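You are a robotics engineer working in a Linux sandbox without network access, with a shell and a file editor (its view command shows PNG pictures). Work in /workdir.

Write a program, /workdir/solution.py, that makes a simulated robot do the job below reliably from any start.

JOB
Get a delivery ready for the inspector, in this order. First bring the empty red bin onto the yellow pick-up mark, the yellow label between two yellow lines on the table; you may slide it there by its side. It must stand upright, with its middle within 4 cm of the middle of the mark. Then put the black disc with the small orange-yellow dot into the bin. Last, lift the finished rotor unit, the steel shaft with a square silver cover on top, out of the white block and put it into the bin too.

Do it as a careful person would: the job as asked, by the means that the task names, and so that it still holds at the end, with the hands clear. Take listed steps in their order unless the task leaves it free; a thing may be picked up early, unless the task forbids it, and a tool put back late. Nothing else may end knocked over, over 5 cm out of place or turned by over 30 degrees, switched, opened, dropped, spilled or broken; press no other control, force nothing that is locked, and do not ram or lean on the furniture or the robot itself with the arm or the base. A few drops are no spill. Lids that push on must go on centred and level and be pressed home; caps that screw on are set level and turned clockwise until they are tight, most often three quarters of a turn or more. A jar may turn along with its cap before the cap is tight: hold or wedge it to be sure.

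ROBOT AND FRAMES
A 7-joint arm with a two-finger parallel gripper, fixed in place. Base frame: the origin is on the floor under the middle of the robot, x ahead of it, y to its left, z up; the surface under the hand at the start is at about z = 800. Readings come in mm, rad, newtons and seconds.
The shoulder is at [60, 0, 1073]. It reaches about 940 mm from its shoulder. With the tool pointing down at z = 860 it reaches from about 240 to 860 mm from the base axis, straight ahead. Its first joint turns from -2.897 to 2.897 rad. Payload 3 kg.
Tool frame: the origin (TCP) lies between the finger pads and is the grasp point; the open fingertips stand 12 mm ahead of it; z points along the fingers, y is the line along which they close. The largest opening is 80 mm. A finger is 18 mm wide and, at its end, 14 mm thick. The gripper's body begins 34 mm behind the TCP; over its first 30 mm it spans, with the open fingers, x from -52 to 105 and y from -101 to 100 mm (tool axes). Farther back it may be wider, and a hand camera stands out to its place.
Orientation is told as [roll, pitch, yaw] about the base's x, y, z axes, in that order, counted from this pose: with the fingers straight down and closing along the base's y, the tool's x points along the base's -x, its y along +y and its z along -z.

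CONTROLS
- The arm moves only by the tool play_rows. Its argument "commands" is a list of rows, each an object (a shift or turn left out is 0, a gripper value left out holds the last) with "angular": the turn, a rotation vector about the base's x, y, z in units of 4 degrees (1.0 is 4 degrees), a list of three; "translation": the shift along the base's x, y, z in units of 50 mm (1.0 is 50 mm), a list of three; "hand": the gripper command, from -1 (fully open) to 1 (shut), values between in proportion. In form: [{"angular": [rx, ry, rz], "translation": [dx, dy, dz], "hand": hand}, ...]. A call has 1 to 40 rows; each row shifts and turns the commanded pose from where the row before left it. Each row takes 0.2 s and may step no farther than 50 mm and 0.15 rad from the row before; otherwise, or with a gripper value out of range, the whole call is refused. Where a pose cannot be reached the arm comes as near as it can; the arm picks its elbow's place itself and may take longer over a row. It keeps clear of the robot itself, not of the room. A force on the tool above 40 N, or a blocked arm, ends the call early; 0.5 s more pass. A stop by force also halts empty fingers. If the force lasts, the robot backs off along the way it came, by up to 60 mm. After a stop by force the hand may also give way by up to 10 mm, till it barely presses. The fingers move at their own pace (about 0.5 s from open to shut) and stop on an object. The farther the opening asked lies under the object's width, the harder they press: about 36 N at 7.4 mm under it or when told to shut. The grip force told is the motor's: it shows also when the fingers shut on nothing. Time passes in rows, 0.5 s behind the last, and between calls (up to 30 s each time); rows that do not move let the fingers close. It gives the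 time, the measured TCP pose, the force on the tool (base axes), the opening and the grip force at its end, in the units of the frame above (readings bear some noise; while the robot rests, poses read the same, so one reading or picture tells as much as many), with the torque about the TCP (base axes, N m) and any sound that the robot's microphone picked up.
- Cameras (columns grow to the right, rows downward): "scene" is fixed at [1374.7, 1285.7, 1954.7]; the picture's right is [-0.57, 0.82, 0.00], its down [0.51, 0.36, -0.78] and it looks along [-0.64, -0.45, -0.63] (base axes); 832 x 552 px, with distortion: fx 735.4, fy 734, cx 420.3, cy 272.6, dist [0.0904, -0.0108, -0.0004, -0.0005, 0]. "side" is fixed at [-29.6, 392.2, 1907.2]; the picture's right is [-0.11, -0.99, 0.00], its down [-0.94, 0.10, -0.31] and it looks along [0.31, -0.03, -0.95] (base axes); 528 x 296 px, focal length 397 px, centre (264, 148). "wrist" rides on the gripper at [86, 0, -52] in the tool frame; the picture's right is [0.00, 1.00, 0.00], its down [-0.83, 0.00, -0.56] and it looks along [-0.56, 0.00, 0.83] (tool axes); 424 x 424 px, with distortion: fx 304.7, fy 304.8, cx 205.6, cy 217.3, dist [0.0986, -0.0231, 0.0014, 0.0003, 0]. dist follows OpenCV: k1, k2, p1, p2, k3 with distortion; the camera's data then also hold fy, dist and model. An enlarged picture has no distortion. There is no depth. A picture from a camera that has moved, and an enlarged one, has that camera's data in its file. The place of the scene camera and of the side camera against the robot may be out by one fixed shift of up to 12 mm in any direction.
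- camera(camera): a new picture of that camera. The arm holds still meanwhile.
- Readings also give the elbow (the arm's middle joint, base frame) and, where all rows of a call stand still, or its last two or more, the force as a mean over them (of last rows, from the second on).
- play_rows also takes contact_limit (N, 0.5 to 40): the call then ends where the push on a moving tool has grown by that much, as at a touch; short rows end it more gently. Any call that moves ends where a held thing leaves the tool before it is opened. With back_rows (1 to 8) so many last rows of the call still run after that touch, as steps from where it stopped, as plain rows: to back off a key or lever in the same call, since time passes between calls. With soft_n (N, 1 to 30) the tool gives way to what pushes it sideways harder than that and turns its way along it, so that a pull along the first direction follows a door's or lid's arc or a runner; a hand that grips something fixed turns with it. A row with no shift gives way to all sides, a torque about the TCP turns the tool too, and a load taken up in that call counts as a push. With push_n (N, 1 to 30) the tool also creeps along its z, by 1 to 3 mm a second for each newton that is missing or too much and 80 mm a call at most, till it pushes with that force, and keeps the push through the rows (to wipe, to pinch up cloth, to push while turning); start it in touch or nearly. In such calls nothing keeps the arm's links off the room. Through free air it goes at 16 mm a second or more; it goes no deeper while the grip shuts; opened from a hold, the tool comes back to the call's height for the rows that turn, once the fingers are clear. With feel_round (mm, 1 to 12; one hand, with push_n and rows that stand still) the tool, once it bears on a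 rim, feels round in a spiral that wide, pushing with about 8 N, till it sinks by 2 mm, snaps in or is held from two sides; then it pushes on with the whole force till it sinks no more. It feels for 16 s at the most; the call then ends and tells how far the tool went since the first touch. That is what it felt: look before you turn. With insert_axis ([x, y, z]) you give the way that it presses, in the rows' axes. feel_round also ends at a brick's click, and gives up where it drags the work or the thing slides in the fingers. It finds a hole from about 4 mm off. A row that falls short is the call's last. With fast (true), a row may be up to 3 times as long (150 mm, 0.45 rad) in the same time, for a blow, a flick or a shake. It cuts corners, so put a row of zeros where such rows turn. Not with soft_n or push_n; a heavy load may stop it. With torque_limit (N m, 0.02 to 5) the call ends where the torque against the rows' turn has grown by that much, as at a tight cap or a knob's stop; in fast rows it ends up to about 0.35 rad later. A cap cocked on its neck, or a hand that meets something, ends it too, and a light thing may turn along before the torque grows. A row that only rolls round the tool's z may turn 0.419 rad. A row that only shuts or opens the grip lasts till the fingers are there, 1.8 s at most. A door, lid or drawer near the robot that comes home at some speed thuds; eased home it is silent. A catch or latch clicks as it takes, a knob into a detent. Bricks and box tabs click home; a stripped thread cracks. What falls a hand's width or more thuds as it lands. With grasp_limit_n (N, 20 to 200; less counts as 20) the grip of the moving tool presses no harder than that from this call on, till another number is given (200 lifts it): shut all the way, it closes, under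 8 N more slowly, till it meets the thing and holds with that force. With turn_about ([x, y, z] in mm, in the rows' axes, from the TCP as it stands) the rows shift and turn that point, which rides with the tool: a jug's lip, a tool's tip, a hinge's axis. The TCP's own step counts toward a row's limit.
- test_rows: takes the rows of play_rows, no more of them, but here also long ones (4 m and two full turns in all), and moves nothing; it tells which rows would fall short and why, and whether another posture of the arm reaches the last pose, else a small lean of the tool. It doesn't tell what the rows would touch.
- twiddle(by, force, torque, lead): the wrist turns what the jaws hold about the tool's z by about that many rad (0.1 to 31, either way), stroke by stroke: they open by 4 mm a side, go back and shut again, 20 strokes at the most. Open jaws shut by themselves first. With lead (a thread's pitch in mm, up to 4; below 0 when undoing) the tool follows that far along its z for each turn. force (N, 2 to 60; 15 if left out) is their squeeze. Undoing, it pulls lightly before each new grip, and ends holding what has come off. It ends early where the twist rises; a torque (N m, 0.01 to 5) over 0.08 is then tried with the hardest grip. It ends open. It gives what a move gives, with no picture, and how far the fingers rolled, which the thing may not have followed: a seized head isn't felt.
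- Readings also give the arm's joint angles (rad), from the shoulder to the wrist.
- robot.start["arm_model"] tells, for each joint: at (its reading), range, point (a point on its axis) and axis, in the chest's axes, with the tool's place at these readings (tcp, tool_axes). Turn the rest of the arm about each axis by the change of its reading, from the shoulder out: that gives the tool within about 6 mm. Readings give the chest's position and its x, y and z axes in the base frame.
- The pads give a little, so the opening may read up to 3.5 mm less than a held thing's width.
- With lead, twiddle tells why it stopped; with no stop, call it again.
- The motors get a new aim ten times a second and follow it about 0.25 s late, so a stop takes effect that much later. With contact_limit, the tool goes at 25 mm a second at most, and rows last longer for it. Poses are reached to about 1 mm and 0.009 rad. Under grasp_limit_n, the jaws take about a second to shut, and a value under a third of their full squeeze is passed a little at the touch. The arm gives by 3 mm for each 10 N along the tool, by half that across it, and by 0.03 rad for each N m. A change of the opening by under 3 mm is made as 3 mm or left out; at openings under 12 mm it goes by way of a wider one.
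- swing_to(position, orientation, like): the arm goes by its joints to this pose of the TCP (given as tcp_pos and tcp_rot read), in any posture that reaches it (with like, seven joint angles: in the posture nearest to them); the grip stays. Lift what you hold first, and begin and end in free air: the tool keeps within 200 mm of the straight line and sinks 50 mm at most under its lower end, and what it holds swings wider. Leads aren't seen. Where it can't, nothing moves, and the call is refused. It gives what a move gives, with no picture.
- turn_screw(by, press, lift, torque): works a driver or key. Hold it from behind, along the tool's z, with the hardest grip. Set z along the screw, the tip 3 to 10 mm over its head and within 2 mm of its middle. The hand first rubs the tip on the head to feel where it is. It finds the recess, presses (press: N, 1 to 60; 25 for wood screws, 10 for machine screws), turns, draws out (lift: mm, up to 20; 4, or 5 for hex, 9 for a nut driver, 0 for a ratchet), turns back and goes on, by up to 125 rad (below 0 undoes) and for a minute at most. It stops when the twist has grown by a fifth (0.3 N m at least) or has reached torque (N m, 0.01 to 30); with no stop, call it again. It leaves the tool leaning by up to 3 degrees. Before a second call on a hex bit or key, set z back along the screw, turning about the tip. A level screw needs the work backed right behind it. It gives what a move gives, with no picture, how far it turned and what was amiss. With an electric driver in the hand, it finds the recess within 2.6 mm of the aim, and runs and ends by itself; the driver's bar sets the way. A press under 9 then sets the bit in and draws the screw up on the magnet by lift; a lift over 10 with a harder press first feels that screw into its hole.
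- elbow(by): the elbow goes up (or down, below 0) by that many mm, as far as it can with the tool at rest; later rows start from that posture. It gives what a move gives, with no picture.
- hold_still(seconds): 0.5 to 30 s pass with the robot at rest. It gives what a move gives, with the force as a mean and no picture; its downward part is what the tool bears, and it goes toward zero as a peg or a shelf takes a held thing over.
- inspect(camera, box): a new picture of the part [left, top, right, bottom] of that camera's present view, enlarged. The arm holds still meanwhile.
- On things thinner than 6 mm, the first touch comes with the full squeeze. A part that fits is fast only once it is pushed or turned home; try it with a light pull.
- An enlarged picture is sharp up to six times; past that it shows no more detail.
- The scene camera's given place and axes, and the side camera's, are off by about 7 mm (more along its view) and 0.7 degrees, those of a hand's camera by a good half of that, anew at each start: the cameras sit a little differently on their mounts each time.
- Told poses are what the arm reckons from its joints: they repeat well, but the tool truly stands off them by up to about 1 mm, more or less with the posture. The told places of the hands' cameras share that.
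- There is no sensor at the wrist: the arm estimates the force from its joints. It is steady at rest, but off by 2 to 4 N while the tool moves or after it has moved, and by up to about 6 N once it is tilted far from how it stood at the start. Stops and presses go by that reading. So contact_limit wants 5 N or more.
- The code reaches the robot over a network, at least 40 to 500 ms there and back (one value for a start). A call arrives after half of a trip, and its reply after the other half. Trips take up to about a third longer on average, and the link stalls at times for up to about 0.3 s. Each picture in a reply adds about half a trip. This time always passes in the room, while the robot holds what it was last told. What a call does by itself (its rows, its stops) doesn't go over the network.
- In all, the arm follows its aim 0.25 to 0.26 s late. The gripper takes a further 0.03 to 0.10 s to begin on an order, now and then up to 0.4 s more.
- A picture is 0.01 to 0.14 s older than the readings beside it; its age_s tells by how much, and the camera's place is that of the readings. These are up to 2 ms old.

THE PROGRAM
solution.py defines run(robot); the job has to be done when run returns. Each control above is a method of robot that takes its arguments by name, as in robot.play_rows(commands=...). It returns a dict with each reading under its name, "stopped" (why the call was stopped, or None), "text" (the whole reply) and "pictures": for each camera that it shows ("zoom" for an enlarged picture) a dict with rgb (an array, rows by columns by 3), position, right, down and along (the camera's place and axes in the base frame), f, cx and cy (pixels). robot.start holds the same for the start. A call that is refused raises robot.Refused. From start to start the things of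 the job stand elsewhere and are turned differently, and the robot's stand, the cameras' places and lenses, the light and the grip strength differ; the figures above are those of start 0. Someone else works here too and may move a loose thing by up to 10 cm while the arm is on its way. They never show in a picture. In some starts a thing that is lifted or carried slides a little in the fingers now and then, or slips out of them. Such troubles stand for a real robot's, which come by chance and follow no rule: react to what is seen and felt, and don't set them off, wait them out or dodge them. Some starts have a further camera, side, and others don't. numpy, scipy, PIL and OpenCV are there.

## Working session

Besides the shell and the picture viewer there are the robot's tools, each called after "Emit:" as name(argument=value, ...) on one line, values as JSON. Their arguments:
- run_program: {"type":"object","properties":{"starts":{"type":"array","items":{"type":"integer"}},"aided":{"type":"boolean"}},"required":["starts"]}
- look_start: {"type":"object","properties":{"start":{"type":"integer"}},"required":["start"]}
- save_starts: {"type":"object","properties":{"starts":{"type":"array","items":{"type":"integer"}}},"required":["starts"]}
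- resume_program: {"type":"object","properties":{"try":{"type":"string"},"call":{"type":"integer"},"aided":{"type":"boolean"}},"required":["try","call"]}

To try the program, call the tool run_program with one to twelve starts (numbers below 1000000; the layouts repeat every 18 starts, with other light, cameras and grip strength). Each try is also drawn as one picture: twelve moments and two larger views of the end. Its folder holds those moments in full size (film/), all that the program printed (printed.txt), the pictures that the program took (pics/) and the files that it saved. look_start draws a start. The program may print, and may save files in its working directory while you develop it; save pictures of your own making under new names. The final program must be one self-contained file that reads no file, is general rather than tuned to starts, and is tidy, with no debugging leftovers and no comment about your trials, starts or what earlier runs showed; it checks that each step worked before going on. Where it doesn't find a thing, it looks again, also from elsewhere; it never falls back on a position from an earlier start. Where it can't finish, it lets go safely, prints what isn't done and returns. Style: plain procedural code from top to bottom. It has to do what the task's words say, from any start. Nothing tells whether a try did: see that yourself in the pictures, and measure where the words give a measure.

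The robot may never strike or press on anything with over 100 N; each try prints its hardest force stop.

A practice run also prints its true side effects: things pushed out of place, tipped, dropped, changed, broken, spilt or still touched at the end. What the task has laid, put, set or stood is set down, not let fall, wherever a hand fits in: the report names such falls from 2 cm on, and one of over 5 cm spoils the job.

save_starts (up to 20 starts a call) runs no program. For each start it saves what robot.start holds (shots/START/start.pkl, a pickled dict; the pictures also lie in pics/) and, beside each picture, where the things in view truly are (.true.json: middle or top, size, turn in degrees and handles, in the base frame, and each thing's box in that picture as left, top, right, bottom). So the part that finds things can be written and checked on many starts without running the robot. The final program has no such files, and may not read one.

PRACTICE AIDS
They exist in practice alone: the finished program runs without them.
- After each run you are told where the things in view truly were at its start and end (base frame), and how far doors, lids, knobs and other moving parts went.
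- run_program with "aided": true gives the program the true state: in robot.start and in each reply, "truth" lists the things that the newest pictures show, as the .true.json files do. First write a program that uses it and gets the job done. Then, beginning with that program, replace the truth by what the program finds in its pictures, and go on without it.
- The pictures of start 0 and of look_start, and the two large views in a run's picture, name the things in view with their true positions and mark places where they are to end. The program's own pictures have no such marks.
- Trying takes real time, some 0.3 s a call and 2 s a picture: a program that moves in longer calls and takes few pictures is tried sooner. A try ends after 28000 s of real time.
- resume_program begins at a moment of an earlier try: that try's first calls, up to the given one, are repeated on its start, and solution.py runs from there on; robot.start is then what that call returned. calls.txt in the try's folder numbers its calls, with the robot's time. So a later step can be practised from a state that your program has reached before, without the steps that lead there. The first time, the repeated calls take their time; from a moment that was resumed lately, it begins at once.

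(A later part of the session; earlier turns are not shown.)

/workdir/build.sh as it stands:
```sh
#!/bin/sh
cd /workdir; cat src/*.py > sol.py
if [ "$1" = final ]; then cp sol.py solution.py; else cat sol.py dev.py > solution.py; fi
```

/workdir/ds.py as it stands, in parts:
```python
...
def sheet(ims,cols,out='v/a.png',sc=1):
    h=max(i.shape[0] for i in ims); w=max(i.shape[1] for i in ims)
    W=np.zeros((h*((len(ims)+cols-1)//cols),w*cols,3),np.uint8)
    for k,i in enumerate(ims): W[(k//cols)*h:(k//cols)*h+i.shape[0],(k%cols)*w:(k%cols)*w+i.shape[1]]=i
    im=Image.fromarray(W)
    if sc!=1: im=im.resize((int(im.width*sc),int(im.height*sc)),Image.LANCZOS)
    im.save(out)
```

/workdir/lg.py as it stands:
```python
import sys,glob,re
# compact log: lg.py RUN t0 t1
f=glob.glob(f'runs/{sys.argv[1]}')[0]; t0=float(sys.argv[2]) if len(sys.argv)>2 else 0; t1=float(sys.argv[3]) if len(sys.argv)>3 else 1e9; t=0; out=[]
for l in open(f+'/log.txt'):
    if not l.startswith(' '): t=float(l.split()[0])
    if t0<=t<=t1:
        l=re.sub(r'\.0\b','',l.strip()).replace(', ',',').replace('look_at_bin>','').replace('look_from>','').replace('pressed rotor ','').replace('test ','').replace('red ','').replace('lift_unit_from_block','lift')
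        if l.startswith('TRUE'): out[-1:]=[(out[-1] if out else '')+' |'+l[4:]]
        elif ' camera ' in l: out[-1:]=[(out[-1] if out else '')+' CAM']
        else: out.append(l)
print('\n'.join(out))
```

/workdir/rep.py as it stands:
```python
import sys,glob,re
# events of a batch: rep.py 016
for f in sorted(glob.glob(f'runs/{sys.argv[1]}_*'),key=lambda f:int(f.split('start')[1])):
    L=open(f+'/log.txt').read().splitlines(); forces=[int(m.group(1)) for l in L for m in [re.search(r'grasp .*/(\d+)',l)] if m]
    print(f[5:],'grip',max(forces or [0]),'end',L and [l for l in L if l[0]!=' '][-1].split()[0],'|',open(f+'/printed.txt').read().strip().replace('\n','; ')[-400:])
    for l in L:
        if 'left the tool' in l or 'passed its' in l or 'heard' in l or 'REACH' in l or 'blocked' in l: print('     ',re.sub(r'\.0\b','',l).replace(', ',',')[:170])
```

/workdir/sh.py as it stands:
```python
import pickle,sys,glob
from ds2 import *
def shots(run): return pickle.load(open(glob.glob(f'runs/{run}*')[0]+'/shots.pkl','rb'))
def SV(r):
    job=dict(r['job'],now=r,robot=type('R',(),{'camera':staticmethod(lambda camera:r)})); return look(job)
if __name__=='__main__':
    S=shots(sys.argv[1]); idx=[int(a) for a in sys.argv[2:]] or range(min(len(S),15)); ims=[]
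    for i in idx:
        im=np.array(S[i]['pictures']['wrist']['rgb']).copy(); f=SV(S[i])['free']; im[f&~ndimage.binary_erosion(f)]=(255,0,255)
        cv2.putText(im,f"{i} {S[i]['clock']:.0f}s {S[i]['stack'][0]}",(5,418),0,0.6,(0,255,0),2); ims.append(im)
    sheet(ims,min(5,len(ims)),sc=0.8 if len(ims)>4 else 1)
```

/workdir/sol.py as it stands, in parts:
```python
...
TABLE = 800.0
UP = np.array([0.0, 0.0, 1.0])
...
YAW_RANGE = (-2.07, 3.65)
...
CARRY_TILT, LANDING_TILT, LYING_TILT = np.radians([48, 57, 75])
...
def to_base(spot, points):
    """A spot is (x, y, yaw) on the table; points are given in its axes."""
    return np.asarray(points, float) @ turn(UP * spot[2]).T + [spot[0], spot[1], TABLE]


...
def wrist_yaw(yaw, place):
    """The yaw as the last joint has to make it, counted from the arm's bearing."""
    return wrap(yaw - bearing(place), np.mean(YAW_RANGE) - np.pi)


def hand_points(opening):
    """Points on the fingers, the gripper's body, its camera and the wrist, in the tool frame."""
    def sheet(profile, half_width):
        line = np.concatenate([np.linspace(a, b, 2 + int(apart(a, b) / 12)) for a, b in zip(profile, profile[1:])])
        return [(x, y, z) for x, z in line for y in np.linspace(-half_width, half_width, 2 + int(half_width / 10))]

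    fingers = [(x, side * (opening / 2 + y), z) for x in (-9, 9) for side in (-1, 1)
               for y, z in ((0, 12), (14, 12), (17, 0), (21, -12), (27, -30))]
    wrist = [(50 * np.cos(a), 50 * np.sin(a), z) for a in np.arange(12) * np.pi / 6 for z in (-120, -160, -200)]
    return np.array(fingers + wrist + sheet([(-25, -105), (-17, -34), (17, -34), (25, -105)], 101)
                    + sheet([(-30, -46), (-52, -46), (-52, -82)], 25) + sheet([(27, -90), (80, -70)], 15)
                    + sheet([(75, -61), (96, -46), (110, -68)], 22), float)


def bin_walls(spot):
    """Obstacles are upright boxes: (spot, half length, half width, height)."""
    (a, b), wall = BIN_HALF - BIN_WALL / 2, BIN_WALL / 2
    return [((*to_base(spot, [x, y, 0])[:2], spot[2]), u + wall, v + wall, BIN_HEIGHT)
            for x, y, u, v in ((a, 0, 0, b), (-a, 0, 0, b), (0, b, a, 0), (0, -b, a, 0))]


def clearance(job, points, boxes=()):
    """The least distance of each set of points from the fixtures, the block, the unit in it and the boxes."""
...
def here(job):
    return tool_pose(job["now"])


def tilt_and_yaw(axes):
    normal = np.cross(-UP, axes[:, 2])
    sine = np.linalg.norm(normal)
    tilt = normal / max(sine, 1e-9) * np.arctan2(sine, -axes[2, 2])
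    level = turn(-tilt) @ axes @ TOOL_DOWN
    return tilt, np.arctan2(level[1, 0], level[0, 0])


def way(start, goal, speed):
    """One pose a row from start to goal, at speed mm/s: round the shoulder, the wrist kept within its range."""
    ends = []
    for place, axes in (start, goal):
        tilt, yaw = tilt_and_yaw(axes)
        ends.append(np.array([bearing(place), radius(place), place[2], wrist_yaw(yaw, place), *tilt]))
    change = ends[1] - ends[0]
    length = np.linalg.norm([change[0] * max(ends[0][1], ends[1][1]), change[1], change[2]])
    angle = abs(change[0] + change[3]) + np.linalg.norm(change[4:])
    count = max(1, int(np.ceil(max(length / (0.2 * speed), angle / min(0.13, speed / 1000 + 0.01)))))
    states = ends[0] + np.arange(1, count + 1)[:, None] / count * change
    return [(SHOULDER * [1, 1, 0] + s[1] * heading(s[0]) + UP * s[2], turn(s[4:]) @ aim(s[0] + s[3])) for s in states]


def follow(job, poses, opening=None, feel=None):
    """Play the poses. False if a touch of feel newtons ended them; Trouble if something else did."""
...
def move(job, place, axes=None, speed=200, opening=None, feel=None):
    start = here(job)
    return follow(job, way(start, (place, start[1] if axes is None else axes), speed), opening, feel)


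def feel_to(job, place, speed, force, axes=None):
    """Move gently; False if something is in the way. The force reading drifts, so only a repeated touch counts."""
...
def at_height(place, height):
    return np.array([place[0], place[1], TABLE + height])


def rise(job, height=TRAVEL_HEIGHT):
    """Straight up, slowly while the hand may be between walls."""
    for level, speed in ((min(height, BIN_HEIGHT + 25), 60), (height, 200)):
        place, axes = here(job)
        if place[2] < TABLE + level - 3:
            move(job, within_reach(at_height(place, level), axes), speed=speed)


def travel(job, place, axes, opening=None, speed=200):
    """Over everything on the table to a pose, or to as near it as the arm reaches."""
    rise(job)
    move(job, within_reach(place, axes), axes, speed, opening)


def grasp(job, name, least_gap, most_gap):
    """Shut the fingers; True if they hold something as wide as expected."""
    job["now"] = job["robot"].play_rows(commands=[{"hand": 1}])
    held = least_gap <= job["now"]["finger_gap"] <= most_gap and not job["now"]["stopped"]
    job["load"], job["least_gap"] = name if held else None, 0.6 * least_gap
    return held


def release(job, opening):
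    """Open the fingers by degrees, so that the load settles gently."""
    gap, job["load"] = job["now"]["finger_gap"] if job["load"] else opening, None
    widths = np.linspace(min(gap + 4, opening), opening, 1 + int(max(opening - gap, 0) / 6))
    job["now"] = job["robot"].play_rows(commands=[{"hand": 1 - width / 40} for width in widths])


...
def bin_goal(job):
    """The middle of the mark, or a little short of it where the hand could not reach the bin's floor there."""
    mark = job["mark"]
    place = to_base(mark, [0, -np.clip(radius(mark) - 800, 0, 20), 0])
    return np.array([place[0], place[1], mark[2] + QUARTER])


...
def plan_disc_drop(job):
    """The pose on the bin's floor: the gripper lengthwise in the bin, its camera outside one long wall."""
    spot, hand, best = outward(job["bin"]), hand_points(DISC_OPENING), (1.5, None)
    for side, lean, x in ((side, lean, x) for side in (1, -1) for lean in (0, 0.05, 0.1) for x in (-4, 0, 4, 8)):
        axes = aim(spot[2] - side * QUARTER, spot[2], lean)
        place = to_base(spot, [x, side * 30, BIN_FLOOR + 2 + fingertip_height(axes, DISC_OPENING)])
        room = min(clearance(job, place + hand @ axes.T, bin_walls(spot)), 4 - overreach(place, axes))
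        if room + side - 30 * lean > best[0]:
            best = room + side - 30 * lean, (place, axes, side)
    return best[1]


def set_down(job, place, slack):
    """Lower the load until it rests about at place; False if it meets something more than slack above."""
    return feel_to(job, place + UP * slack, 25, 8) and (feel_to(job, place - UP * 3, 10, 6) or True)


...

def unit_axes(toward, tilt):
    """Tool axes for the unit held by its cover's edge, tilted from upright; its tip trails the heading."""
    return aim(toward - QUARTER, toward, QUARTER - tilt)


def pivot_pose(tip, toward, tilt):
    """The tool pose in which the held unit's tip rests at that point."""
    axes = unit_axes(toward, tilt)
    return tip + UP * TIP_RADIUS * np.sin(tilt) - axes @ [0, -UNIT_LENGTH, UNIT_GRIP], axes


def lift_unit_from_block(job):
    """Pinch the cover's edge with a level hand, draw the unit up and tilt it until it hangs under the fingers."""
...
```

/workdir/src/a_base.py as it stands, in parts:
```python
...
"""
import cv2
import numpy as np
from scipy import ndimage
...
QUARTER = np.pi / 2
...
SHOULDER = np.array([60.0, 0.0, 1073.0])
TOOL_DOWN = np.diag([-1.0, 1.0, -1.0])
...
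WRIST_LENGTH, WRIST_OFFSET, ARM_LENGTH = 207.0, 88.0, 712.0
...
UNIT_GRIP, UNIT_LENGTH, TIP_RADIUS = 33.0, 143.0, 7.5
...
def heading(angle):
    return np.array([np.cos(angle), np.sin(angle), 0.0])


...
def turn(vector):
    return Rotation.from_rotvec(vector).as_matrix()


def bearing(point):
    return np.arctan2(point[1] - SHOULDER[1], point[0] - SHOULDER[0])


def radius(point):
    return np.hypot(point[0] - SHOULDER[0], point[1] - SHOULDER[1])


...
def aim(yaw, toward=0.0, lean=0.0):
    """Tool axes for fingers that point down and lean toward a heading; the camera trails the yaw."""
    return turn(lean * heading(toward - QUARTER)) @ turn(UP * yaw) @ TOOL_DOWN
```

```bash
cd /workdir; ls runs/016_start15/pics | head -20; ls runs/016_start15/pics | wc -l; python rep.py 014; python rep.py 015; python lg.py 016_start11 110 240 | grep -E "bring_bin [0-9]|grasp" | cut -c1-150
```

```text
000_scene.json
000_scene.png
000_side.json
000_side.png
000_wrist.json
000_wrist.png
002_wrist.json
002_wrist.png
004_wrist.json
004_wrist.png
007_wrist.json
007_wrist.png
010_wrist.json
010_wrist.png
012_wrist.json
012_wrist.png
027_wrist.json
027_wrist.png
030_wrist.json
030_wrist.png
62
014_start0 grip 0 end 170.7 | the fingers missed the disc; Done.
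014_start5 grip 0 end 162.9 | ~~~~~~~~~~~~^^^^^;   File "solution.py", line 812, in lift_unit_from_block;     travel(job, at_height(job["cover"], 290) - 50 * forward, upright, opening=UNIT_OPENING);                 ~~~~~~~~~^^^^^^^^^^^^^^^^^^^;   File "solution.py", line 489, in at_height;     return np.array([place[0], place[1], TABLE + height]);                      ~~~~~^^^; TypeError: 'NoneType' object is not subscriptable
      83.9 put_disc>travel>rise 10 p[189,493,876] F[-1.9,2.5,-0.7] g0 stopped in row 6: the held thing left the tool; the commanded pose is   
      120.3 put_disc 3 p[511,662,956] F[-0.3,0.5,-2] g58.4  REACH 
      160.9 put_unit>lift_unit_from_block 20 p[358,460,1022] F[-1.9,0,-0.7] g0 stopped in row 20: the force on the tool passed its limit at 40 N (the  
117.3 bring_bin 3 p[453,579,925] F[0.8,0.5,0.6] g43.5/0
121.2 bring_bin>grasp 1 p[453,579,874] F[-0.9,1.3,-0.4] g3.9/24 | bin [535,661,850] 135 0
122.4 bring_bin 3 p[452,580,900] F[0.1,-0.7,-4] g4.1/23 | bin [533,661,875] 135 1
123.4 bring_bin 2 p[452,580,902] F[-0.5,0.9,-3.6] g4.1/23 | bin [533,661,877] 135 0
138.6 bring_bin 3 p[452,581,925] F[-0.2,0.4,1.1] g44/0
142.4 bring_bin>grasp 1 p[452,581,874] F[-0.3,1,1.1] g3.9/23 | bin [534,662,850] 135 0
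143.6 bring_bin 3 p[452,581,902] F[-0.3,0.1,-3.9] g4.1/23 | bin [533,662,876] 135 1
144.6 bring_bin 2 p[453,580,900] F[-0.7,0.2,-2.5] g4.1/23 | bin [535,660,876] 134 0
159.4 bring_bin 3 p[452,581,926] F[-0.7,0.8,0.4] g44/0
163.3 bring_bin>grasp 1 p[453,580,875] F[-0.8,-0.3,-0.7] g3.9/23 | bin [535,660,850] 134 0
164.5 bring_bin 3 p[453,580,901] F[-0.9,0.2,-3.7] g4.1/23 | bin [535,660,875] 134 1
165.5 bring_bin 2 p[451,580,901] F[0.1,0.8,-2.5] g4.1/23 | bin [533,661,876] 135 0
180.8 bring_bin 3 p[451,581,926] F[0.6,0.2,0.4] g44/0
185.2 bring_bin>grasp 1 p[452,581,875] F[-0.6,0.4,0.6] g3.9/23 | bin [534,662,850] 135 0
186.4 bring_bin 3 p[451,581,900] F[-0.6,0.9,-3.1] g4.1/23 | bin [532,663,874] 134 1
187.4 bring_bin 2 p[452,580,902] F[-0.5,0.5,-3.4] g4.1/23 | bin [532,662,875] 135 1
202.3 bring_bin 3 p[453,580,926] F[-0.6,0.4,2.3] g44/0
206.2 bring_bin>grasp 1 p[452,581,876] F[1,-0.3,1.5] g3.9/23
207.6 bring_bin 3 p[452,580,902] F[-0.8,1.6,0.1] g3.8/23
208.6 bring_bin 2 p[452,580,902] F[-1,2.2,3] g3.9/23
223.5 bring_bin 3 p[452,581,926] F[1,0.7,1.3] g43.7/0
227.4 bring_bin>grasp 1 p[452,581,875] F[-0.7,1.7,0.6] g3.9/23 | bin [534,662,850] 135 0
228.6 bring_bin 3 p[452,580,901] F[0.2,0.1,-2.9] g4.1/22 | bin [533,662,875] 135 1
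229.7 bring_bin 2 p[452,580,901] F[-1.2,-0.3,-2.8] g4.1/23 | bin [533,661,874] 135 1Traceback (most recent call last):
  File "/workdir/rep.py", line 4, in <module>
    L=open(f+'/log.txt').read().splitlines(); forces=[int(m.group(1)) for l in L for m in [re.search(r'grasp .*/(\d+)',l)] if m]
      ~~~~^^^^^^^^^^^^^^
FileNotFoundError: [Errno 2] No such file or directory: 'runs/015_start5/log.txt'
```

```bash
cd /workdir; cat x1.py | head -30
cat > x2.py <<'E'
def run(robot):
    job = {"robot": robot, "now": robot.start, "mount": np.zeros(6), "load": None}
    p, a = here(job); print(p, robot.start['tcp_rot'])
    for k in range(4):
        move(job, p - UP*(30+10*k), a, 25, feel=7); r = job['now']; print(r['tcp_pos'], r['tcp_rot'], r['wrist_force'], r['ft_torque'], r['joint angles'], r['stopped'])
    print(r['text'][:900])
    robot.camera(camera='scene'); robot.camera(camera='wrist')
E
cat sol.py x2.py > solution.py
```

```text
def run(robot):
    job = {"robot": robot, "now": robot.start, "mount": np.zeros(6), "load": None, "done": set()}
    def show():
        r = job["now"]; tr = r["truth"]; T = {t['name']: t for t in (tr['things'] if isinstance(tr, dict) else tr)}
        u = T['pressed rotor unit']; p, R = here(job); c = T['back cover of the pressed unit']
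        print(r['clock'], 'tilt', round(np.degrees(np.arccos(-R[2, 2]))), 'F', r['wrist_force'], 'T', r['ft_torque'], 'g', r['finger_gap'], r['finger_force'], 'unit', ((np.array(u['centre']) - p) @ R).round(), 'cover', ((np.array(c['centre']) - p) @ R).round(), u['tilt'], c['now'])
    show()
    p, R = here(job); forward = R[:, 2] * [1, 1, 0]; inward = np.arctan2(forward[1], forward[0])
    poses = way((p, R), (p - 90 * forward - UP * 15, aim(inward - QUARTER)), 70)
    try:
        for k in range(0, len(poses), 3):
            follow(job, poses[k:k + 3]); show()
        for k in range(3):
            job["now"] = robot.hold_still(seconds=2); show()
    except Trouble as t:
        print(job["now"]["text"][:700]); show()
```

Emit:
resume_program(try="016_start15", call=38, aided=true)

```text
start 15: the program ran to its end; ended at 94 s after 6 calls; force stops 0; side effects: pressed unit cover is still touched; picture: runs/017_start15/film.png
truly, at the start (base frame, mm): red bin middle [355.0, 321.0, 850.0], turned -57.0 degrees; yellow pick-up mark top [511.0, 638.0, 800.0], turned -45.0 degrees; test disc middle [49.0, 440.0, 806.0], turned 35.0 degrees; pressed rotor unit middle [170.0, 575.0, 886.0], turned -45.0 degrees; gauge probe middle [632.0, 4.0, 955.0], slid to -0.0 (shut 0.0, open 60.0); arbor press ram middle [608.0, 396.0, 1123.0], slid to 0.0 (shut 0.0, open 39.0); arbor press lever middle [644.0, 368.0, 1228.0], turned to -0.0 degrees (shut 0.0, open 90.0); bench scale middle [487.0, 163.0, 809.0], turned -45.0 degrees; bench scale tare button middle [465.0, 64.0, 819.0], slid to -0.0 (shut 0.0, open 2.0); gauge measure button middle [540.0, 19.0, 842.0], slid to -0.0 (shut 0.0, open 4.0); gauge air valve middle [711.0, -18.0,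 852.0], turned to 0.0 degrees (shut 0.0, open 90.0); balancer start button middle [799.0, 127.0, 897.0], slid to -0.0 (shut 0.0, open 4.0); balancer lid middle [818.0, 252.0, 939.0], turned to -0.0 degrees (shut 0.0, open 95.0); balancer power switch middle [777.0, 98.0, 850.0], turned to 0.0 degrees (shut 0.0, open 90.0); balancer spindle middle [820.0, 255.0, 915.0], turned to 0.0 degrees (shut 0.0, open 360.0)
truly, at the end (base frame, mm): red bin middle [512.0, 638.0, 850.0], turned -45.0 degrees; yellow pick-up mark top [511.0, 638.0, 800.0], turned -45.0 degrees; test disc middle [342.0, 670.0, 806.0], turned -58.0 degrees; pressed rotor unit middle [170.0, 575.0, 886.0], turned -45.0 degrees; white unit stand middle [170.0, 575.0, 834.0], turned -45.0 degrees; back cover of the pressed unit middle [171.0, 575.0, 949.0], turned to 0.3 degrees (shut 0.0, open 360.0); red emergency stop middle [120.0, 820.0, 858.0], slid to 0.0 (shut 0.0, open 8.0); press power switch middle [54.0, 832.0, 844.0], turned to 90.0 degrees (shut 0.0, open 90.0); counter reset button middle [16.0, 864.0, 839.0], slid to -0.0 (shut 0.0, open 4.0); press button middle [-20.0, 899.0, 839.0], slid to -0.0 (shut 0.0, open 4.0)
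truly, parts that move: gauge probe slides from 0 (shut) to 60 (open) mm: -0 at the start, -0 to -0 on the way, -0 at the end; arbor press ram slides from 0 (shut) to 39 (open) mm: 0 at the start, 0 to 0 on the way, 0 at the end; arbor press lever turns from 0 (shut) to 90 (open) degrees: -0 at the start, -0 to -0 on the way, -0 at the end; bench scale tare button slides from 0 (shut) to 2 (open) mm: -0 at the start, -0 to -0 on the way, -0 at the end; gauge measure button slides from 0 (shut) to 4 (open) mm: -0 at the start, -0 to -0 on the way, -0 at the end; gauge air valve turns from 0 (shut) to 90 (open) degrees: 0 at the start, 0 to 0 on the way, 0 at the end; balancer start button slides from 0 (shut) to 4 (open) mm: -0 at the start, -0 to -0 on the way, -0 at the end; balancer lid turns from 0 (shut) to 95 (open) degrees: -0 at the start, -0 to -0 on the way, -0 at the end
[339.5 671.7 876.4] [0.0, -0.253, -0.523]
[339.8, 671.0, 845.9] [0.0, -0.253, -0.523] [-1.0, -1.3, 0.7] [0.04, -0.11, 0.24] [1.244, 0.853, -0.023, 1.363, -0.278, 0.991, 1.913] None
[339.5, 672.3, 836.4] [0.0, -0.253, -0.523] [-3.0, -1.7, 0.7] [0.11, -0.32, 0.26] [1.244, 0.873, -0.024, 1.354, -0.279, 0.981, 1.916] None
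[338.7, 671.5, 826.6] [0.0, -0.253, -0.523] [-0.8, -0.5, -0.7] [-0.01, -0.03, 0.21] [1.246, 0.887, -0.024, 1.356, -0.281, 0.965, 1.922] None
[340.3, 674.0, 822.1] [0.007, -0.25, -0.527] [-0.3, -1.9, 0.1] [0.08, -0.07, 0.08] [1.244, 0.901, -0.026, 1.344, -0.279, 0.955, 1.922] None
clock: 92.7
tcp_pos: [340.3, 674.0, 822.1]
tcp_rot: [0.007, -0.25, -0.527]
wrist_force: [-0.3, -1.9, 0.1]
ft_torque: [0.08, -0.07, 0.08]
finger_gap: 79.7
finger_force: 0.0
joint angles: [1.244, 0.901, -0.026, 1.344, -0.279, 0.955, 1.922]
elbow: [157.7, 282.0, 1204.9]
joints allow a turn about the tool's z of: [0.524, -5.76]
the forearm leant on something, up to 18 N
chest position: [-0.2, -0.5, 1073.0]
chest axes: [[1.0, 0.0, 0.0001], [0.0, 1.0, 0.0003], [-0.0001, -0.0003, 1.0]]
```

```bash
cd /workdir
python - <<'E'
from sh import *
a=shots('016_start2')[-1]; b=shots('016_start5')[-1]; c=shots('014_start0')[-1]
ims=[cv2.resize(np.array(r['pictures']['wrist']['rgb'])[40:340,60:360],None,fx=1.6,fy=1.6,interpolation=cv2.INTER_CUBIC) for r in (a,b,c)]
sheet(ims,3)
for t in (a['truth']['things'] if isinstance(a['truth'],dict) else a['truth']):
    if 'unit' in t['name']: print(t)
E
cat ds2.py ds.py | head -50
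```

```text
{'name': 'pressed rotor unit', 'centre': [613.0, 566.0, 831.0], 'size': [59.0, 59.0, 160.0], 'yaw': -145.0, 'tilt': 77, 'foot_top_z': [783.0, 879.0]}
{'name': 'back cover of the pressed unit', 'centre': [656.0, 610.0, 846.0], 'moves': 'turns', 'axis': [0.68, 0.69, 0.23], 'pivot': [663.0, 616.0, 848.0], 'now': 5.3, 'shut_open': [0.0, 360.0]}
from ds import *
import sol, time, cv2
from sol import *
def V(s,t):
    c,m=load(s,t)
    return make_view({'pictures':{'wrist':c},'tcp_pos':m['tcp'],'tcp_rot':m['rot'],'finger_gap':80},'wrist'),m['truth']
def tbin(T): b=T['red bin']; return np.array([*b['centre'][:2],np.radians(b['yaw']+90)])
def err(a,b,per=np.pi): return None if a is None else np.round([a[0]-b[0],a[1]-b[1],np.degrees(wrap(a[2]-b[2],-per/2,per))],1).tolist()
import numpy as np, json, glob
from PIL import Image
RUNS={13:'runs/010_start13',**{s:f'runs/011_start{s}' for s in (1,2,5,6,10,12,16,17)}}
def load(s,tag):
    d=np.load(f'{RUNS[s]}/{tag}.npz',allow_pickle=True)
    c={k:(d[k] if d[k].ndim else d[k].item()) for k in d.files if k!='meta'}
    return c,json.loads(str(d['meta']))
def sheet(ims,cols,out='v/a.png',sc=1):
    h=max(i.shape[0] for i in ims); w=max(i.shape[1] for i in ims)
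    W=np.zeros((h*((len(ims)+cols-1)//cols),w*cols,3),np.uint8)
    for k,i in enumerate(ims): W[(k//cols)*h:(k//cols)*h+i.shape[0],(k%cols)*w:(k%cols)*w+i.shape[1]]=i
    im=Image.fromarray(W)
    if sc!=1: im=im.resize((int(im.width*sc),int(im.height*sc)),Image.LANCZOS)
    im.save(out)
```

View /workdir/v/a.png

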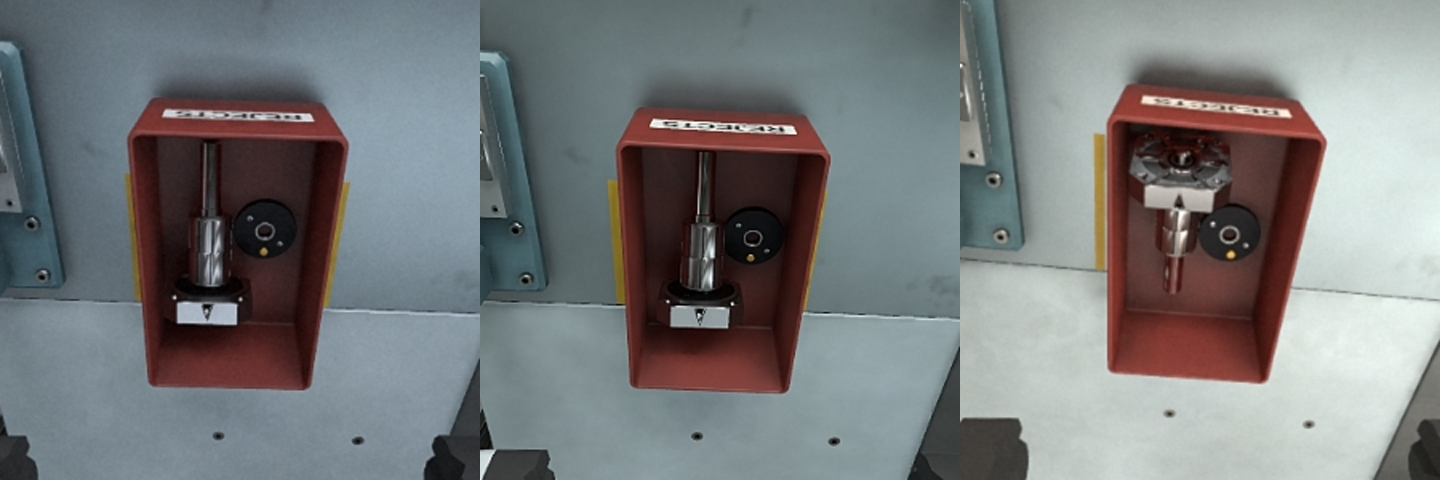

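```bash
cd /workdir; python - <<'E'
import re
def sub(f,a,b):
    s=open(f).read(); assert s.count(a)==1,(f,a,s.count(a)); open(f,'w').write(s.replace(a,b))
f='src/e_motion.py'
sub(f,'''def hand_points(opening):
    """Points on the fingers, the gripper's body, its camera and the wrist, in the tool frame."""''','''@cache
def hand_points(opening):
    """Points on the fingers, the gripper's body, its camera and its flange, in the tool frame."""''')
sub(f,'''    wrist = [(50 * np.cos(a), 50 * np.sin(a), z) for a in np.arange(12) * np.pi / 6 for z in (-120, -160, -200)]
    return np.array(fingers + wrist + sheet''','''    flange = [(50 * np.cos(a), 50 * np.sin(a), z) for a in np.arange(12) * np.pi / 6 for z in (-120, -160, -200)]
    return np.array(fingers + flange + sheet''')
sub(f,'''def bin_walls(spot):''','''def arm_points(place, axes, opening):
    """Points on the hand and on the underside of the wrist joint, which stands out to the arm's left."""
    left = np.cross(heading(bearing(place)), axes[:, 2])
    left /= np.linalg.norm(left)
    back = np.cross(left, axes[:, 2])
    joint = place - WRIST_LENGTH * axes[:, 2] + WRIST_OFFSET * np.sign(back @ (SHOULDER - place)) * back
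    shell = [(x, y, z) for x, z in ((55, 0), (39, -39), (0, -55), (-50, -45), (-110, -30)) for y in range(-55, 131, 37)]
    return np.concatenate([place + hand_points(opening) @ axes.T, joint + shell @ turn(UP * bearing(place)).T])


def bin_walls(spot):''')
sub(f,'''    level = turn(-tilt) @ axes @ TOOL_DOWN
    return tilt, np.arctan2(level[1, 0], level[0, 0])''','''    level = turn(-tilt) @ axes @ TOOL_DOWN
    return tilt @ level, np.arctan2(level[1, 0], level[0, 0])''')
sub(f,'''def tilt_and_yaw(axes):
''','''def tilt_and_yaw(axes):
    """The tool's tilt from straight down, as a rotation vector in axes that follow its yaw, and that yaw."""
''')
sub(f,'''    return [(SHOULDER * [1, 1, 0] + s[1] * heading(s[0]) + UP * s[2], turn(s[4:]) @ aim(s[0] + s[3])) for s in states]''',
'''    return [(SHOULDER * [1, 1, 0] + s[1] * heading(s[0]) + UP * s[2], turn(UP * (s[0] + s[3])) @ turn(s[4:]) @ TOOL_DOWN)
            for s in states]''')
sub('src/a_base.py','import cv2\n','from functools import cache\n\nimport cv2\n')
f='src/g_steps.py'
sub(f,'np.clip(radius(mark) - 800, 0, 20)','np.clip(radius(mark) - 800, 0, 25)')
sub(f,'for lean in (0, 0.05, 0.1) for x in (-4, 0, 4, 8))','for lean in np.arange(5) * 0.05 for x in range(-4, 21, 4))')
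sub(f,'''def unit_axes(toward, tilt):
    """Tool axes for the unit held by its cover's edge, tilted from upright; its tip trails the heading."""
    return aim(toward - QUARTER, toward, QUARTER - tilt)''','''def unit_axes(toward, tilt, side=1):
    """Tool axes for the unit held by its cover's edge, tilted from upright; its tip trails the heading."""
    return aim(toward - side * QUARTER, toward, QUARTER - tilt)''')
sub(f,'''def pivot_pose(tip, toward, tilt):
    """The tool pose in which the held unit's tip rests at that point."""
    axes = unit_axes(toward, tilt)
    return tip + UP * TIP_RADIUS * np.sin(tilt) - axes @ [0, -UNIT_LENGTH, UNIT_GRIP], axes''','''def pivot_pose(tip, toward, tilt, side=1):
    """The tool pose in which the held unit's tip rests at that point."""
    axes = unit_axes(toward, tilt, side)
    return tip + UP * TIP_RADIUS * np.sin(tilt) - axes @ [0, -side * UNIT_LENGTH, UNIT_GRIP], axes''')
E
./build.sh; python - <<'E'
from sol import *
a=aim(0.7,2.0,0.5); t,y=tilt_and_yaw(a); print(np.abs(turn(UP*y)@turn(t)@TOOL_DOWN-a).max(), t,y)
# contact case: unit at (170,575)
job=dict(block=np.array([170,575,-.785]),cover=np.array([170,575,-.785]),fixtures=cKDTree([[2000,0]]))
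for z in (826,822,816):
    R=Rotation.from_euler('xyz',[0,-.253,-.523]).as_matrix()@TOOL_DOWN
    P=arm_points(np.array([340,672.,z]),R,80); print(z,clearance(job,P[-30:]),P[-30:][13:18].round())
E
grep -n "put_unit" runs/016_start15/log.txt | head -2; grep -n " 23[58]\.\| 238" runs/016_start15/calls.txt
```

```text
2.220446049250313e-16 [ 4.81779093e-01 -1.33749414e-01 -5.93226116e-18] 0.7000000000000001
826 18.138429950253084 [[277. 610. 974.]
 [243. 624. 974.]
 [209. 638. 974.]
 [175. 653. 974.]
 [141. 667. 974.]]
822 14.138429950253084 [[277. 610. 970.]
 [243. 624. 970.]
 [209. 638. 970.]
 [175. 653. 970.]
 [141. 667. 970.]]
816 8.138429950253084 [[277. 610. 964.]
 [243. 624. 964.]
 [209. 638. 964.]
 [175. 653. 964.]
 [141. 667. 964.]]
148:238.1 put_unit>lift_unit_from_block>travel 7 p[204, 537, 1090] F[0.4, -1.0, -0.3] g50.0/0   
149:238.1 put_unit>lift_unit_from_block>look camera p[204, 537, 1090] F[0.4, -1.0, -0.3] g50.0/0   
115:115 235.4 s play_rows
116:116 235.6 s camera
117:117 238.1 s play_rows
118:118 238.3 s camera
```

```bash
cd /workdir; python - <<'E'
def sub(f,a,b):
    s=open(f).read(); assert s.count(a)==1,(f,a,s.count(a)); open(f,'w').write(s.replace(a,b))
s=open('src/e_motion.py').read()
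a=s.index('def arm_points'); b=s.index('def bin_walls')
s=s[:a]+'''def arm_points(place, axes, opening):
    """Points on the downward hand and under the wrist joint and forearm, which stand out to the arm's left."""
    out = heading(bearing(place))
    left = np.cross(out, axes[:, 2]) / np.linalg.norm(np.cross(out, axes[:, 2]))
    joint = place - WRIST_LENGTH * axes[:, 2] + WRIST_OFFSET * np.cross(left, axes[:, 2])
    shell = [(x, y, z) for x, z in ((55, 0), (39, -39), (0, -55), (-50, -48), (-110, -36)) for y in range(-55, 131, 37)]
    return np.concatenate([place + hand_points(opening) @ axes.T, joint + np.array(shell) @ [out, left, np.cross(out, left)]])


'''+s[b:]
open('src/e_motion.py','w').write(s)
E
cat > x3.py <<'E'
def run(robot):
    job = {"robot": robot, "now": robot.start, "mount": np.zeros(6), "load": None, "done": set()}
    def T():
        r = robot.camera(camera='scene'); tr = r["truth"]; return {t['name']: t for t in (tr['things'] if isinstance(tr, dict) else tr)}
    def unit():
        tr = job['now']["truth"]; D = {t['name']: t for t in (tr['things'] if isinstance(tr, dict) else tr)}
        if 'back cover of the pressed unit' not in D: D = T()
        u = D['pressed rotor unit']; c = D['back cover of the pressed unit']; ax = np.array(c['axis']); return np.array(u['centre']) - 80 * ax, ax, u['tilt'], c['now']
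    def rel():
        tip, ax, _, _ = unit(); p, R = here(job); return ((tip - p) @ R).round().tolist(), (ax @ R).round(2).tolist(), job['now']['finger_gap']
    mark = np.array([511, 638, -np.pi / 4]); job['mark'] = mark; job['block'] = job['cover'] = np.array([170, 575, -np.pi / 4]); job['bin'] = np.array([512, 638, np.pi / 4])
    spots = [(to_base(mark, [-120, -400, 0]), np.pi / 4), (to_base(mark, [20, -370, 0]), np.pi * 0.7)]
    try:
        lift_unit_from_block(job); print('lifted', rel())
    except Trouble as t: print(t, job['now']['clock'])
    for k in range(14):
        try:
            if not job['load']:
                rise(job); tip, ax, tilt, spin = unit(); print(k, 'lies', tip.round(), tilt, spin, end=' ')
                if abs(tilt - 77) > 6: return
                toward = np.arctan2(ax[1], ax[0]); tip[2] = TABLE
                side = 1 if YAW_RANGE[0] + .3 < wrist_yaw(toward - QUARTER, tip) < 1.6 else -1
                p, R = pivot_pose(tip, toward, np.radians(77), side)
                travel(job, p - R[:, 2] * 130, R, opening=44); move(job, p - R[:, 2] * 45, R); ok = feel_to(job, p, 25, 8, R) and grasp(job, 'unit', 14, 32)
                print(ok, job['now']['finger_gap'], end=' ')
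                if not ok: release(job, 44); continue
                follow(job, [pivot_pose(tip, toward, t, side) for t in np.linspace(np.radians(76), CARRY_TILT, 12)])
                move(job, at_height(here(job)[0], 235), speed=80); print(rel())
            else: side = 1
            tip, toward = spots[k % 2]
            place, axes = pivot_pose(tip, toward, LANDING_TILT, side)
            move(job, at_height(place, 235), axes, speed=120)
            print('   carried', rel())
            set_down(job, place + UP * 2, 15)
            tip = tip + UP * (here(job)[0][2] - place[2])
            follow(job, [pivot_pose(tip, toward, t, side) for t in np.linspace(LANDING_TILT, LYING_TILT, 12)], feel=12)
            release(job, 44); p, R = here(job); move(job, p - 45 * R[:, 2], speed=50)
        except Trouble as t:
            print('\n   ', t, job['now']['clock'], here(job)[0].round())
E
./build.sh; cat sol.py x3.py > solution.py; python - <<'E'
from sol import *
job=dict(block=np.array([170,575,-.785]),cover=np.array([170,575,-.785]),fixtures=cKDTree([[2000,0]]))
for z in (826,822,816):
    R=Rotation.from_euler('xyz',[0,-.253,-.523]).as_matrix()@TOOL_DOWN
    P=arm_points(np.array([340,672.,z]),R,80); print(z,clearance(job,P[-30:]),P[-30:][14].round())
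E
```

```text
826 -6.4569118905307334 [256. 619. 971.]
822 -10.456911890530733 [256. 619. 967.]
816 -16.456911890530733 [256. 619. 961.]
```

Emit:
resume_program(try="016_start15", call=115, aided=true)

```text
start 15: the program ran to its end; ended at 565 s after 143 calls; force stops 1, the hardest at 40 N; side effects: none; picture: runs/018_start15/film.png
truly, at the start (base frame, mm): red bin middle [355.0, 321.0, 850.0], turned -57.0 degrees; yellow pick-up mark top [511.0, 638.0, 800.0], turned -45.0 degrees; test disc middle [49.0, 440.0, 806.0], turned 35.0 degrees; pressed rotor unit middle [170.0, 575.0, 886.0], turned -45.0 degrees; gauge probe middle [632.0, 4.0, 955.0], slid to -0.0 (shut 0.0, open 60.0); arbor press ram middle [608.0, 396.0, 1123.0], slid to 0.0 (shut 0.0, open 39.0); arbor press lever middle [644.0, 368.0, 1228.0], turned to -0.0 degrees (shut 0.0, open 90.0); bench scale middle [487.0, 163.0, 809.0], turned -45.0 degrees; bench scale tare button middle [465.0, 64.0, 819.0], slid to -0.0 (shut 0.0, open 2.0); gauge measure button middle [540.0, 19.0, 842.0], slid to -0.0 (shut 0.0, open 4.0); gauge air valve middle [711.0, -18.0, 852.0], turned to 0.0 degrees (shut 0.0, open 90.0); balancer start button middle [799.0, 127.0, 897.0], slid to -0.0 (shut 0.0, open 4.0); balancer lid middle [818.0, 252.0, 939.0], turned to -0.0 degrees (shut 0.0, open 95.0); balancer power switch middle [777.0, 98.0, 850.0], turned to 0.0 degrees (shut 0.0, open 90.0); balancer spindle middle [820.0, 255.0, 915.0], turned to 0.0 degrees (shut 0.0, open 360.0)
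truly, at the end (base frame, mm): red bin middle [512.0, 637.0, 850.0], turned -44.0 degrees; yellow pick-up mark top [511.0, 638.0, 800.0], turned -45.0 degrees; test disc middle [379.0, 732.0, 806.0], turned -60.0 degrees; pressed rotor unit middle [217.0, 426.0, 827.0], turned 40.0 degrees; back cover of the pressed unit middle [181.0, 475.0, 842.0], turned to -105.0 degrees (shut 0.0, open 360.0); white unit stand middle [168.0, 578.0, 834.0], turned -45.0 degrees; red emergency stop middle [120.0, 820.0, 858.0], slid to 0.0 (shut 0.0, open 8.0); press power switch middle [54.0, 832.0, 844.0], turned to 90.0 degrees (shut 0.0, open 90.0); bench scale middle [487.0, 163.0, 809.0], turned -45.0 degrees
truly, parts that move: gauge probe slides from 0 (shut) to 60 (open) mm: -0 at the start, -0 to -0 on the way, -0 at the end; arbor press ram slides from 0 (shut) to 39 (open) mm: 0 at the start, 0 to 0 on the way, 0 at the end; arbor press lever turns from 0 (shut) to 90 (open) degrees: -0 at the start, -0 to -0 on the way, -0 at the end; bench scale tare button slides from 0 (shut) to 2 (open) mm: -0 at the start, -0 to -0 on the way, -0 at the end; gauge measure button slides from 0 (shut) to 4 (open) mm: -0 at the start, -0 to -0 on the way, -0 at the end; gauge air valve turns from 0 (shut) to 90 (open) degrees: 0 at the start, 0 to 0 on the way, 0 at the end; balancer start button slides from 0 (shut) to 4 (open) mm: -0 at the start, -0 to -0 on the way, -0 at the end; balancer lid turns from 0 (shut) to 95 (open) degrees: -0 at the start, -0 to -0 on the way, -0 at the end
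lifted ([-2.0, -140.0, 34.0], [-0.0, 1.0, 0.0], 23.9)
   carried ([-3.0, -140.0, 38.0], [0.0, 0.99, -0.01], 23.9)
1 lies [152. 456. 809.] 77 31.1 True 23.9 ([0.0, 141.0, 34.0], [0.0, -1.0, -0.0], 23.9)
   carried ([1.0, 140.0, 39.0], [0.0, -0.99, -0.0], 23.9)
2 lies [265. 350. 809.] 77 112.2 True 23.9 ([0.0, -140.0, 33.0], [-0.0, 1.0, 0.0], 23.9)
   carried ([-1.0, -139.0, 33.0], [0.0, 0.99, -0.0], 23.9)
3 lies [130. 449. 809.] 77 112.4 True 23.9 
    the unit slipped out of the fingers 359.0 [ 202.  491. 1029.]
4 lies [120. 444. 809.] 77 107.6 True 23.9 ([-0.0, 140.0, 34.0], [-0.0, -1.0, -0.0], 23.9)
   carried ([-0.0, 141.0, 33.0], [-0.0, -1.0, 0.0], 23.9)
5 lies [136. 444. 809.] 77 -14.5 True 23.9 
    the unit slipped out of the fingers 398.8 [159. 337. 905.]
6 lies [137. 446. 809.] 77 -14.5 True 23.9 ([1.0, 141.0, 33.0], [0.0, -1.0, 0.0], 23.9)
   carried ([1.0, 140.0, 33.0], [-0.0, -1.0, -0.0], 23.9)
7 lies [131. 455. 809.] 77 -4.3 True 23.9 ([0.0, 141.0, 34.0], [-0.0, -1.0, -0.0], 23.9)
   carried ([1.0, 140.0, 41.0], [-0.0, -1.0, -0.0], 23.9)
8 lies [278. 342. 810.] 77 -213.9 False 0.0 9 lies [261. 334. 809.] 77 -340.3 True 23.9 
    the unit slipped out of the fingers 495.0 [272. 224. 905.]
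10 lies [260. 335. 809.] 77 -345.7 True 23.9 
    the unit slipped out of the fingers 506.0 [280. 222. 898.]
11 lies [260. 331. 809.] 77 -344.3 True 23.9 
    the unit slipped out of the fingers 519.9 [274. 248. 986.]
12 lies [267. 352. 810.] 77 -275.4 False 0.0 13 lies [247. 360. 809.] 77 -91.1 True 24.0 ([0.0, -140.0, 33.0], [0.0, 1.0, -0.0], 23.9)
   carried ([1.0, -141.0, 33.0], [-0.0, 1.0, 0.0], 23.9)
```

```bash
cd /workdir
python lst.py 2>/dev/null | cut -c1-200 | head -20
```

```text
0 tcp [367.4, 381.1, 1133.2] [0.0, 0.002, -0.002] chest [0.1, -0.0, 1073.1] ['scene', 'wrist', 'side'] [1374.7 1285.7 1954.7] (552, 832, 3) (424, 424, 3) 304.7
    mark [546.0, 603.0, 800.0] -45.0 robot in mark frame [  40. -812.]
      | bin [-174. -136.] 850.0 y3.0 r710 | disc [ -11. -462.] 806.0 y174.0 r354 | unit [-331. -286.] 886.0 y0.0 r644 | scale [ 184. -352.] 809.0 y0.0 r482 | ram [ 240. -103.] 1123.0 y0.0 r737 []
1 tcp [393.3, 124.7, 1111.6] [0.0, 0.0, 0.0] chest [0.1, 0.0, 1073.0] ['scene', 'wrist', 'side'] [1650.7  356.5 1730.4] (552, 832, 3) (424, 424, 3) 304.7
    mark [812.0, -10.0, 800.0] -90.0 robot in mark frame [ -10. -812.]
      | bin [-150. -136.] 850.0 y84.0 r690 | disc [-563. -390.] 806.0 y236.0 r696 | unit [-434. -285.] 886.0 y0.0 r676 | scale [  81. -352.] 809.0 y0.0 r469 ['white unit stand']
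2 tcp [25.9, 510.0, 1163.8] [0.0, 0.0, 0.001] chest [-0.2, 0.1, 1073.2] ['scene', 'wrist', 'side'] [ 872.2  310.8 1716.9] (552, 832, 3) (424, 424, 3) 304.7
    mark [616.0, 603.0, 800.0] -45.0 robot in mark frame [  -9. -862.]
      | bin [-183. -255.] 850.0 y-75.0 r631 | disc [-424. -412.] 806.0 y181.0 r612 | unit [-384. -285.] 886.0 y0.0 r688 ['white unit stand', 'press power switch']
3 tcp [423.8, 258.0, 1122.8] [0.0, 0.0, 0.0] chest [0.0, -0.0, 1072.9] ['scene', 'wrist', 'side'] [ 742.3 -583.6 1666.4] (552, 832, 3) (424, 424, 3) 304.7
    mark [581.0, 567.0, 800.0] -45.0 robot in mark frame [ -10. -812.]
      | bin [  13. -392.] 850.0 y223.0 r421 | disc [-255. -450.] 806.0 y-128.0 r437 | unit [-245. -285.] 886.0 y0.0 r577 | scale [ 270. -352.] 809.0 y0.0 r538 | ram [ 240. -101.] 1123.0 y0.0 r753 []
4 tcp [390.7, 287.9, 1127.9] [0.0, 0.002, -0.002] chest [0.2, -0.1, 1073.1] ['scene', 'wrist', 'side'] [1614.   323.8 1754.2] (552, 832, 3) (424, 424, 3) 304.7
    mark [812.0, 40.0, 800.0] -90.0 robot in mark frame [  40. -812.]
      | bin [-206. -416.] 850.0 y75.0 r466 | disc [-540. -416.] 806.0 y103.0 r702 | unit [-432. -285.] 886.0 y0.0 r707 ['white unit stand', 'red emergency stop', 'press power switch']
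5 tcp [394.9, 139.6, 1133.6] [0.0, 0.0, -0.002] chest [0.2, -0.1, 1073.2] ['scene', 'wrist', 'side'] [ -80.2  903.7 1575.6] (552, 832, 3) (424, 424, 3) 304.7
    mark [617.0, 602.0, 800.0] -45.0 robot in mark frame [ -11. -862.]
      | bin [  34. -235.] 850.0 y56.0 r629 | disc [-226. -383.] 806.0 y179.0 r525 | unit [-209. -285.] 886.0 y0.0 r610 | scale [ 307. -352.] 809.0 y0.0 r601 | ram [ 239. -102.] 1123.0 y0.0 r800 ['gaug
6 tcp [220.4, 431.1, 1202.0] [0.0, 0.0, 0.001] chest [0.1, -0.1, 1073.0] ['scene', 'wrist', 'side'] [ 703.4  -93.  1533.4] (552, 832, 3) (424, 424, 3) 304.7
    mark [581.0, 638.0, 800.0] -45.0 robot in mark frame [  40. -862.]
```

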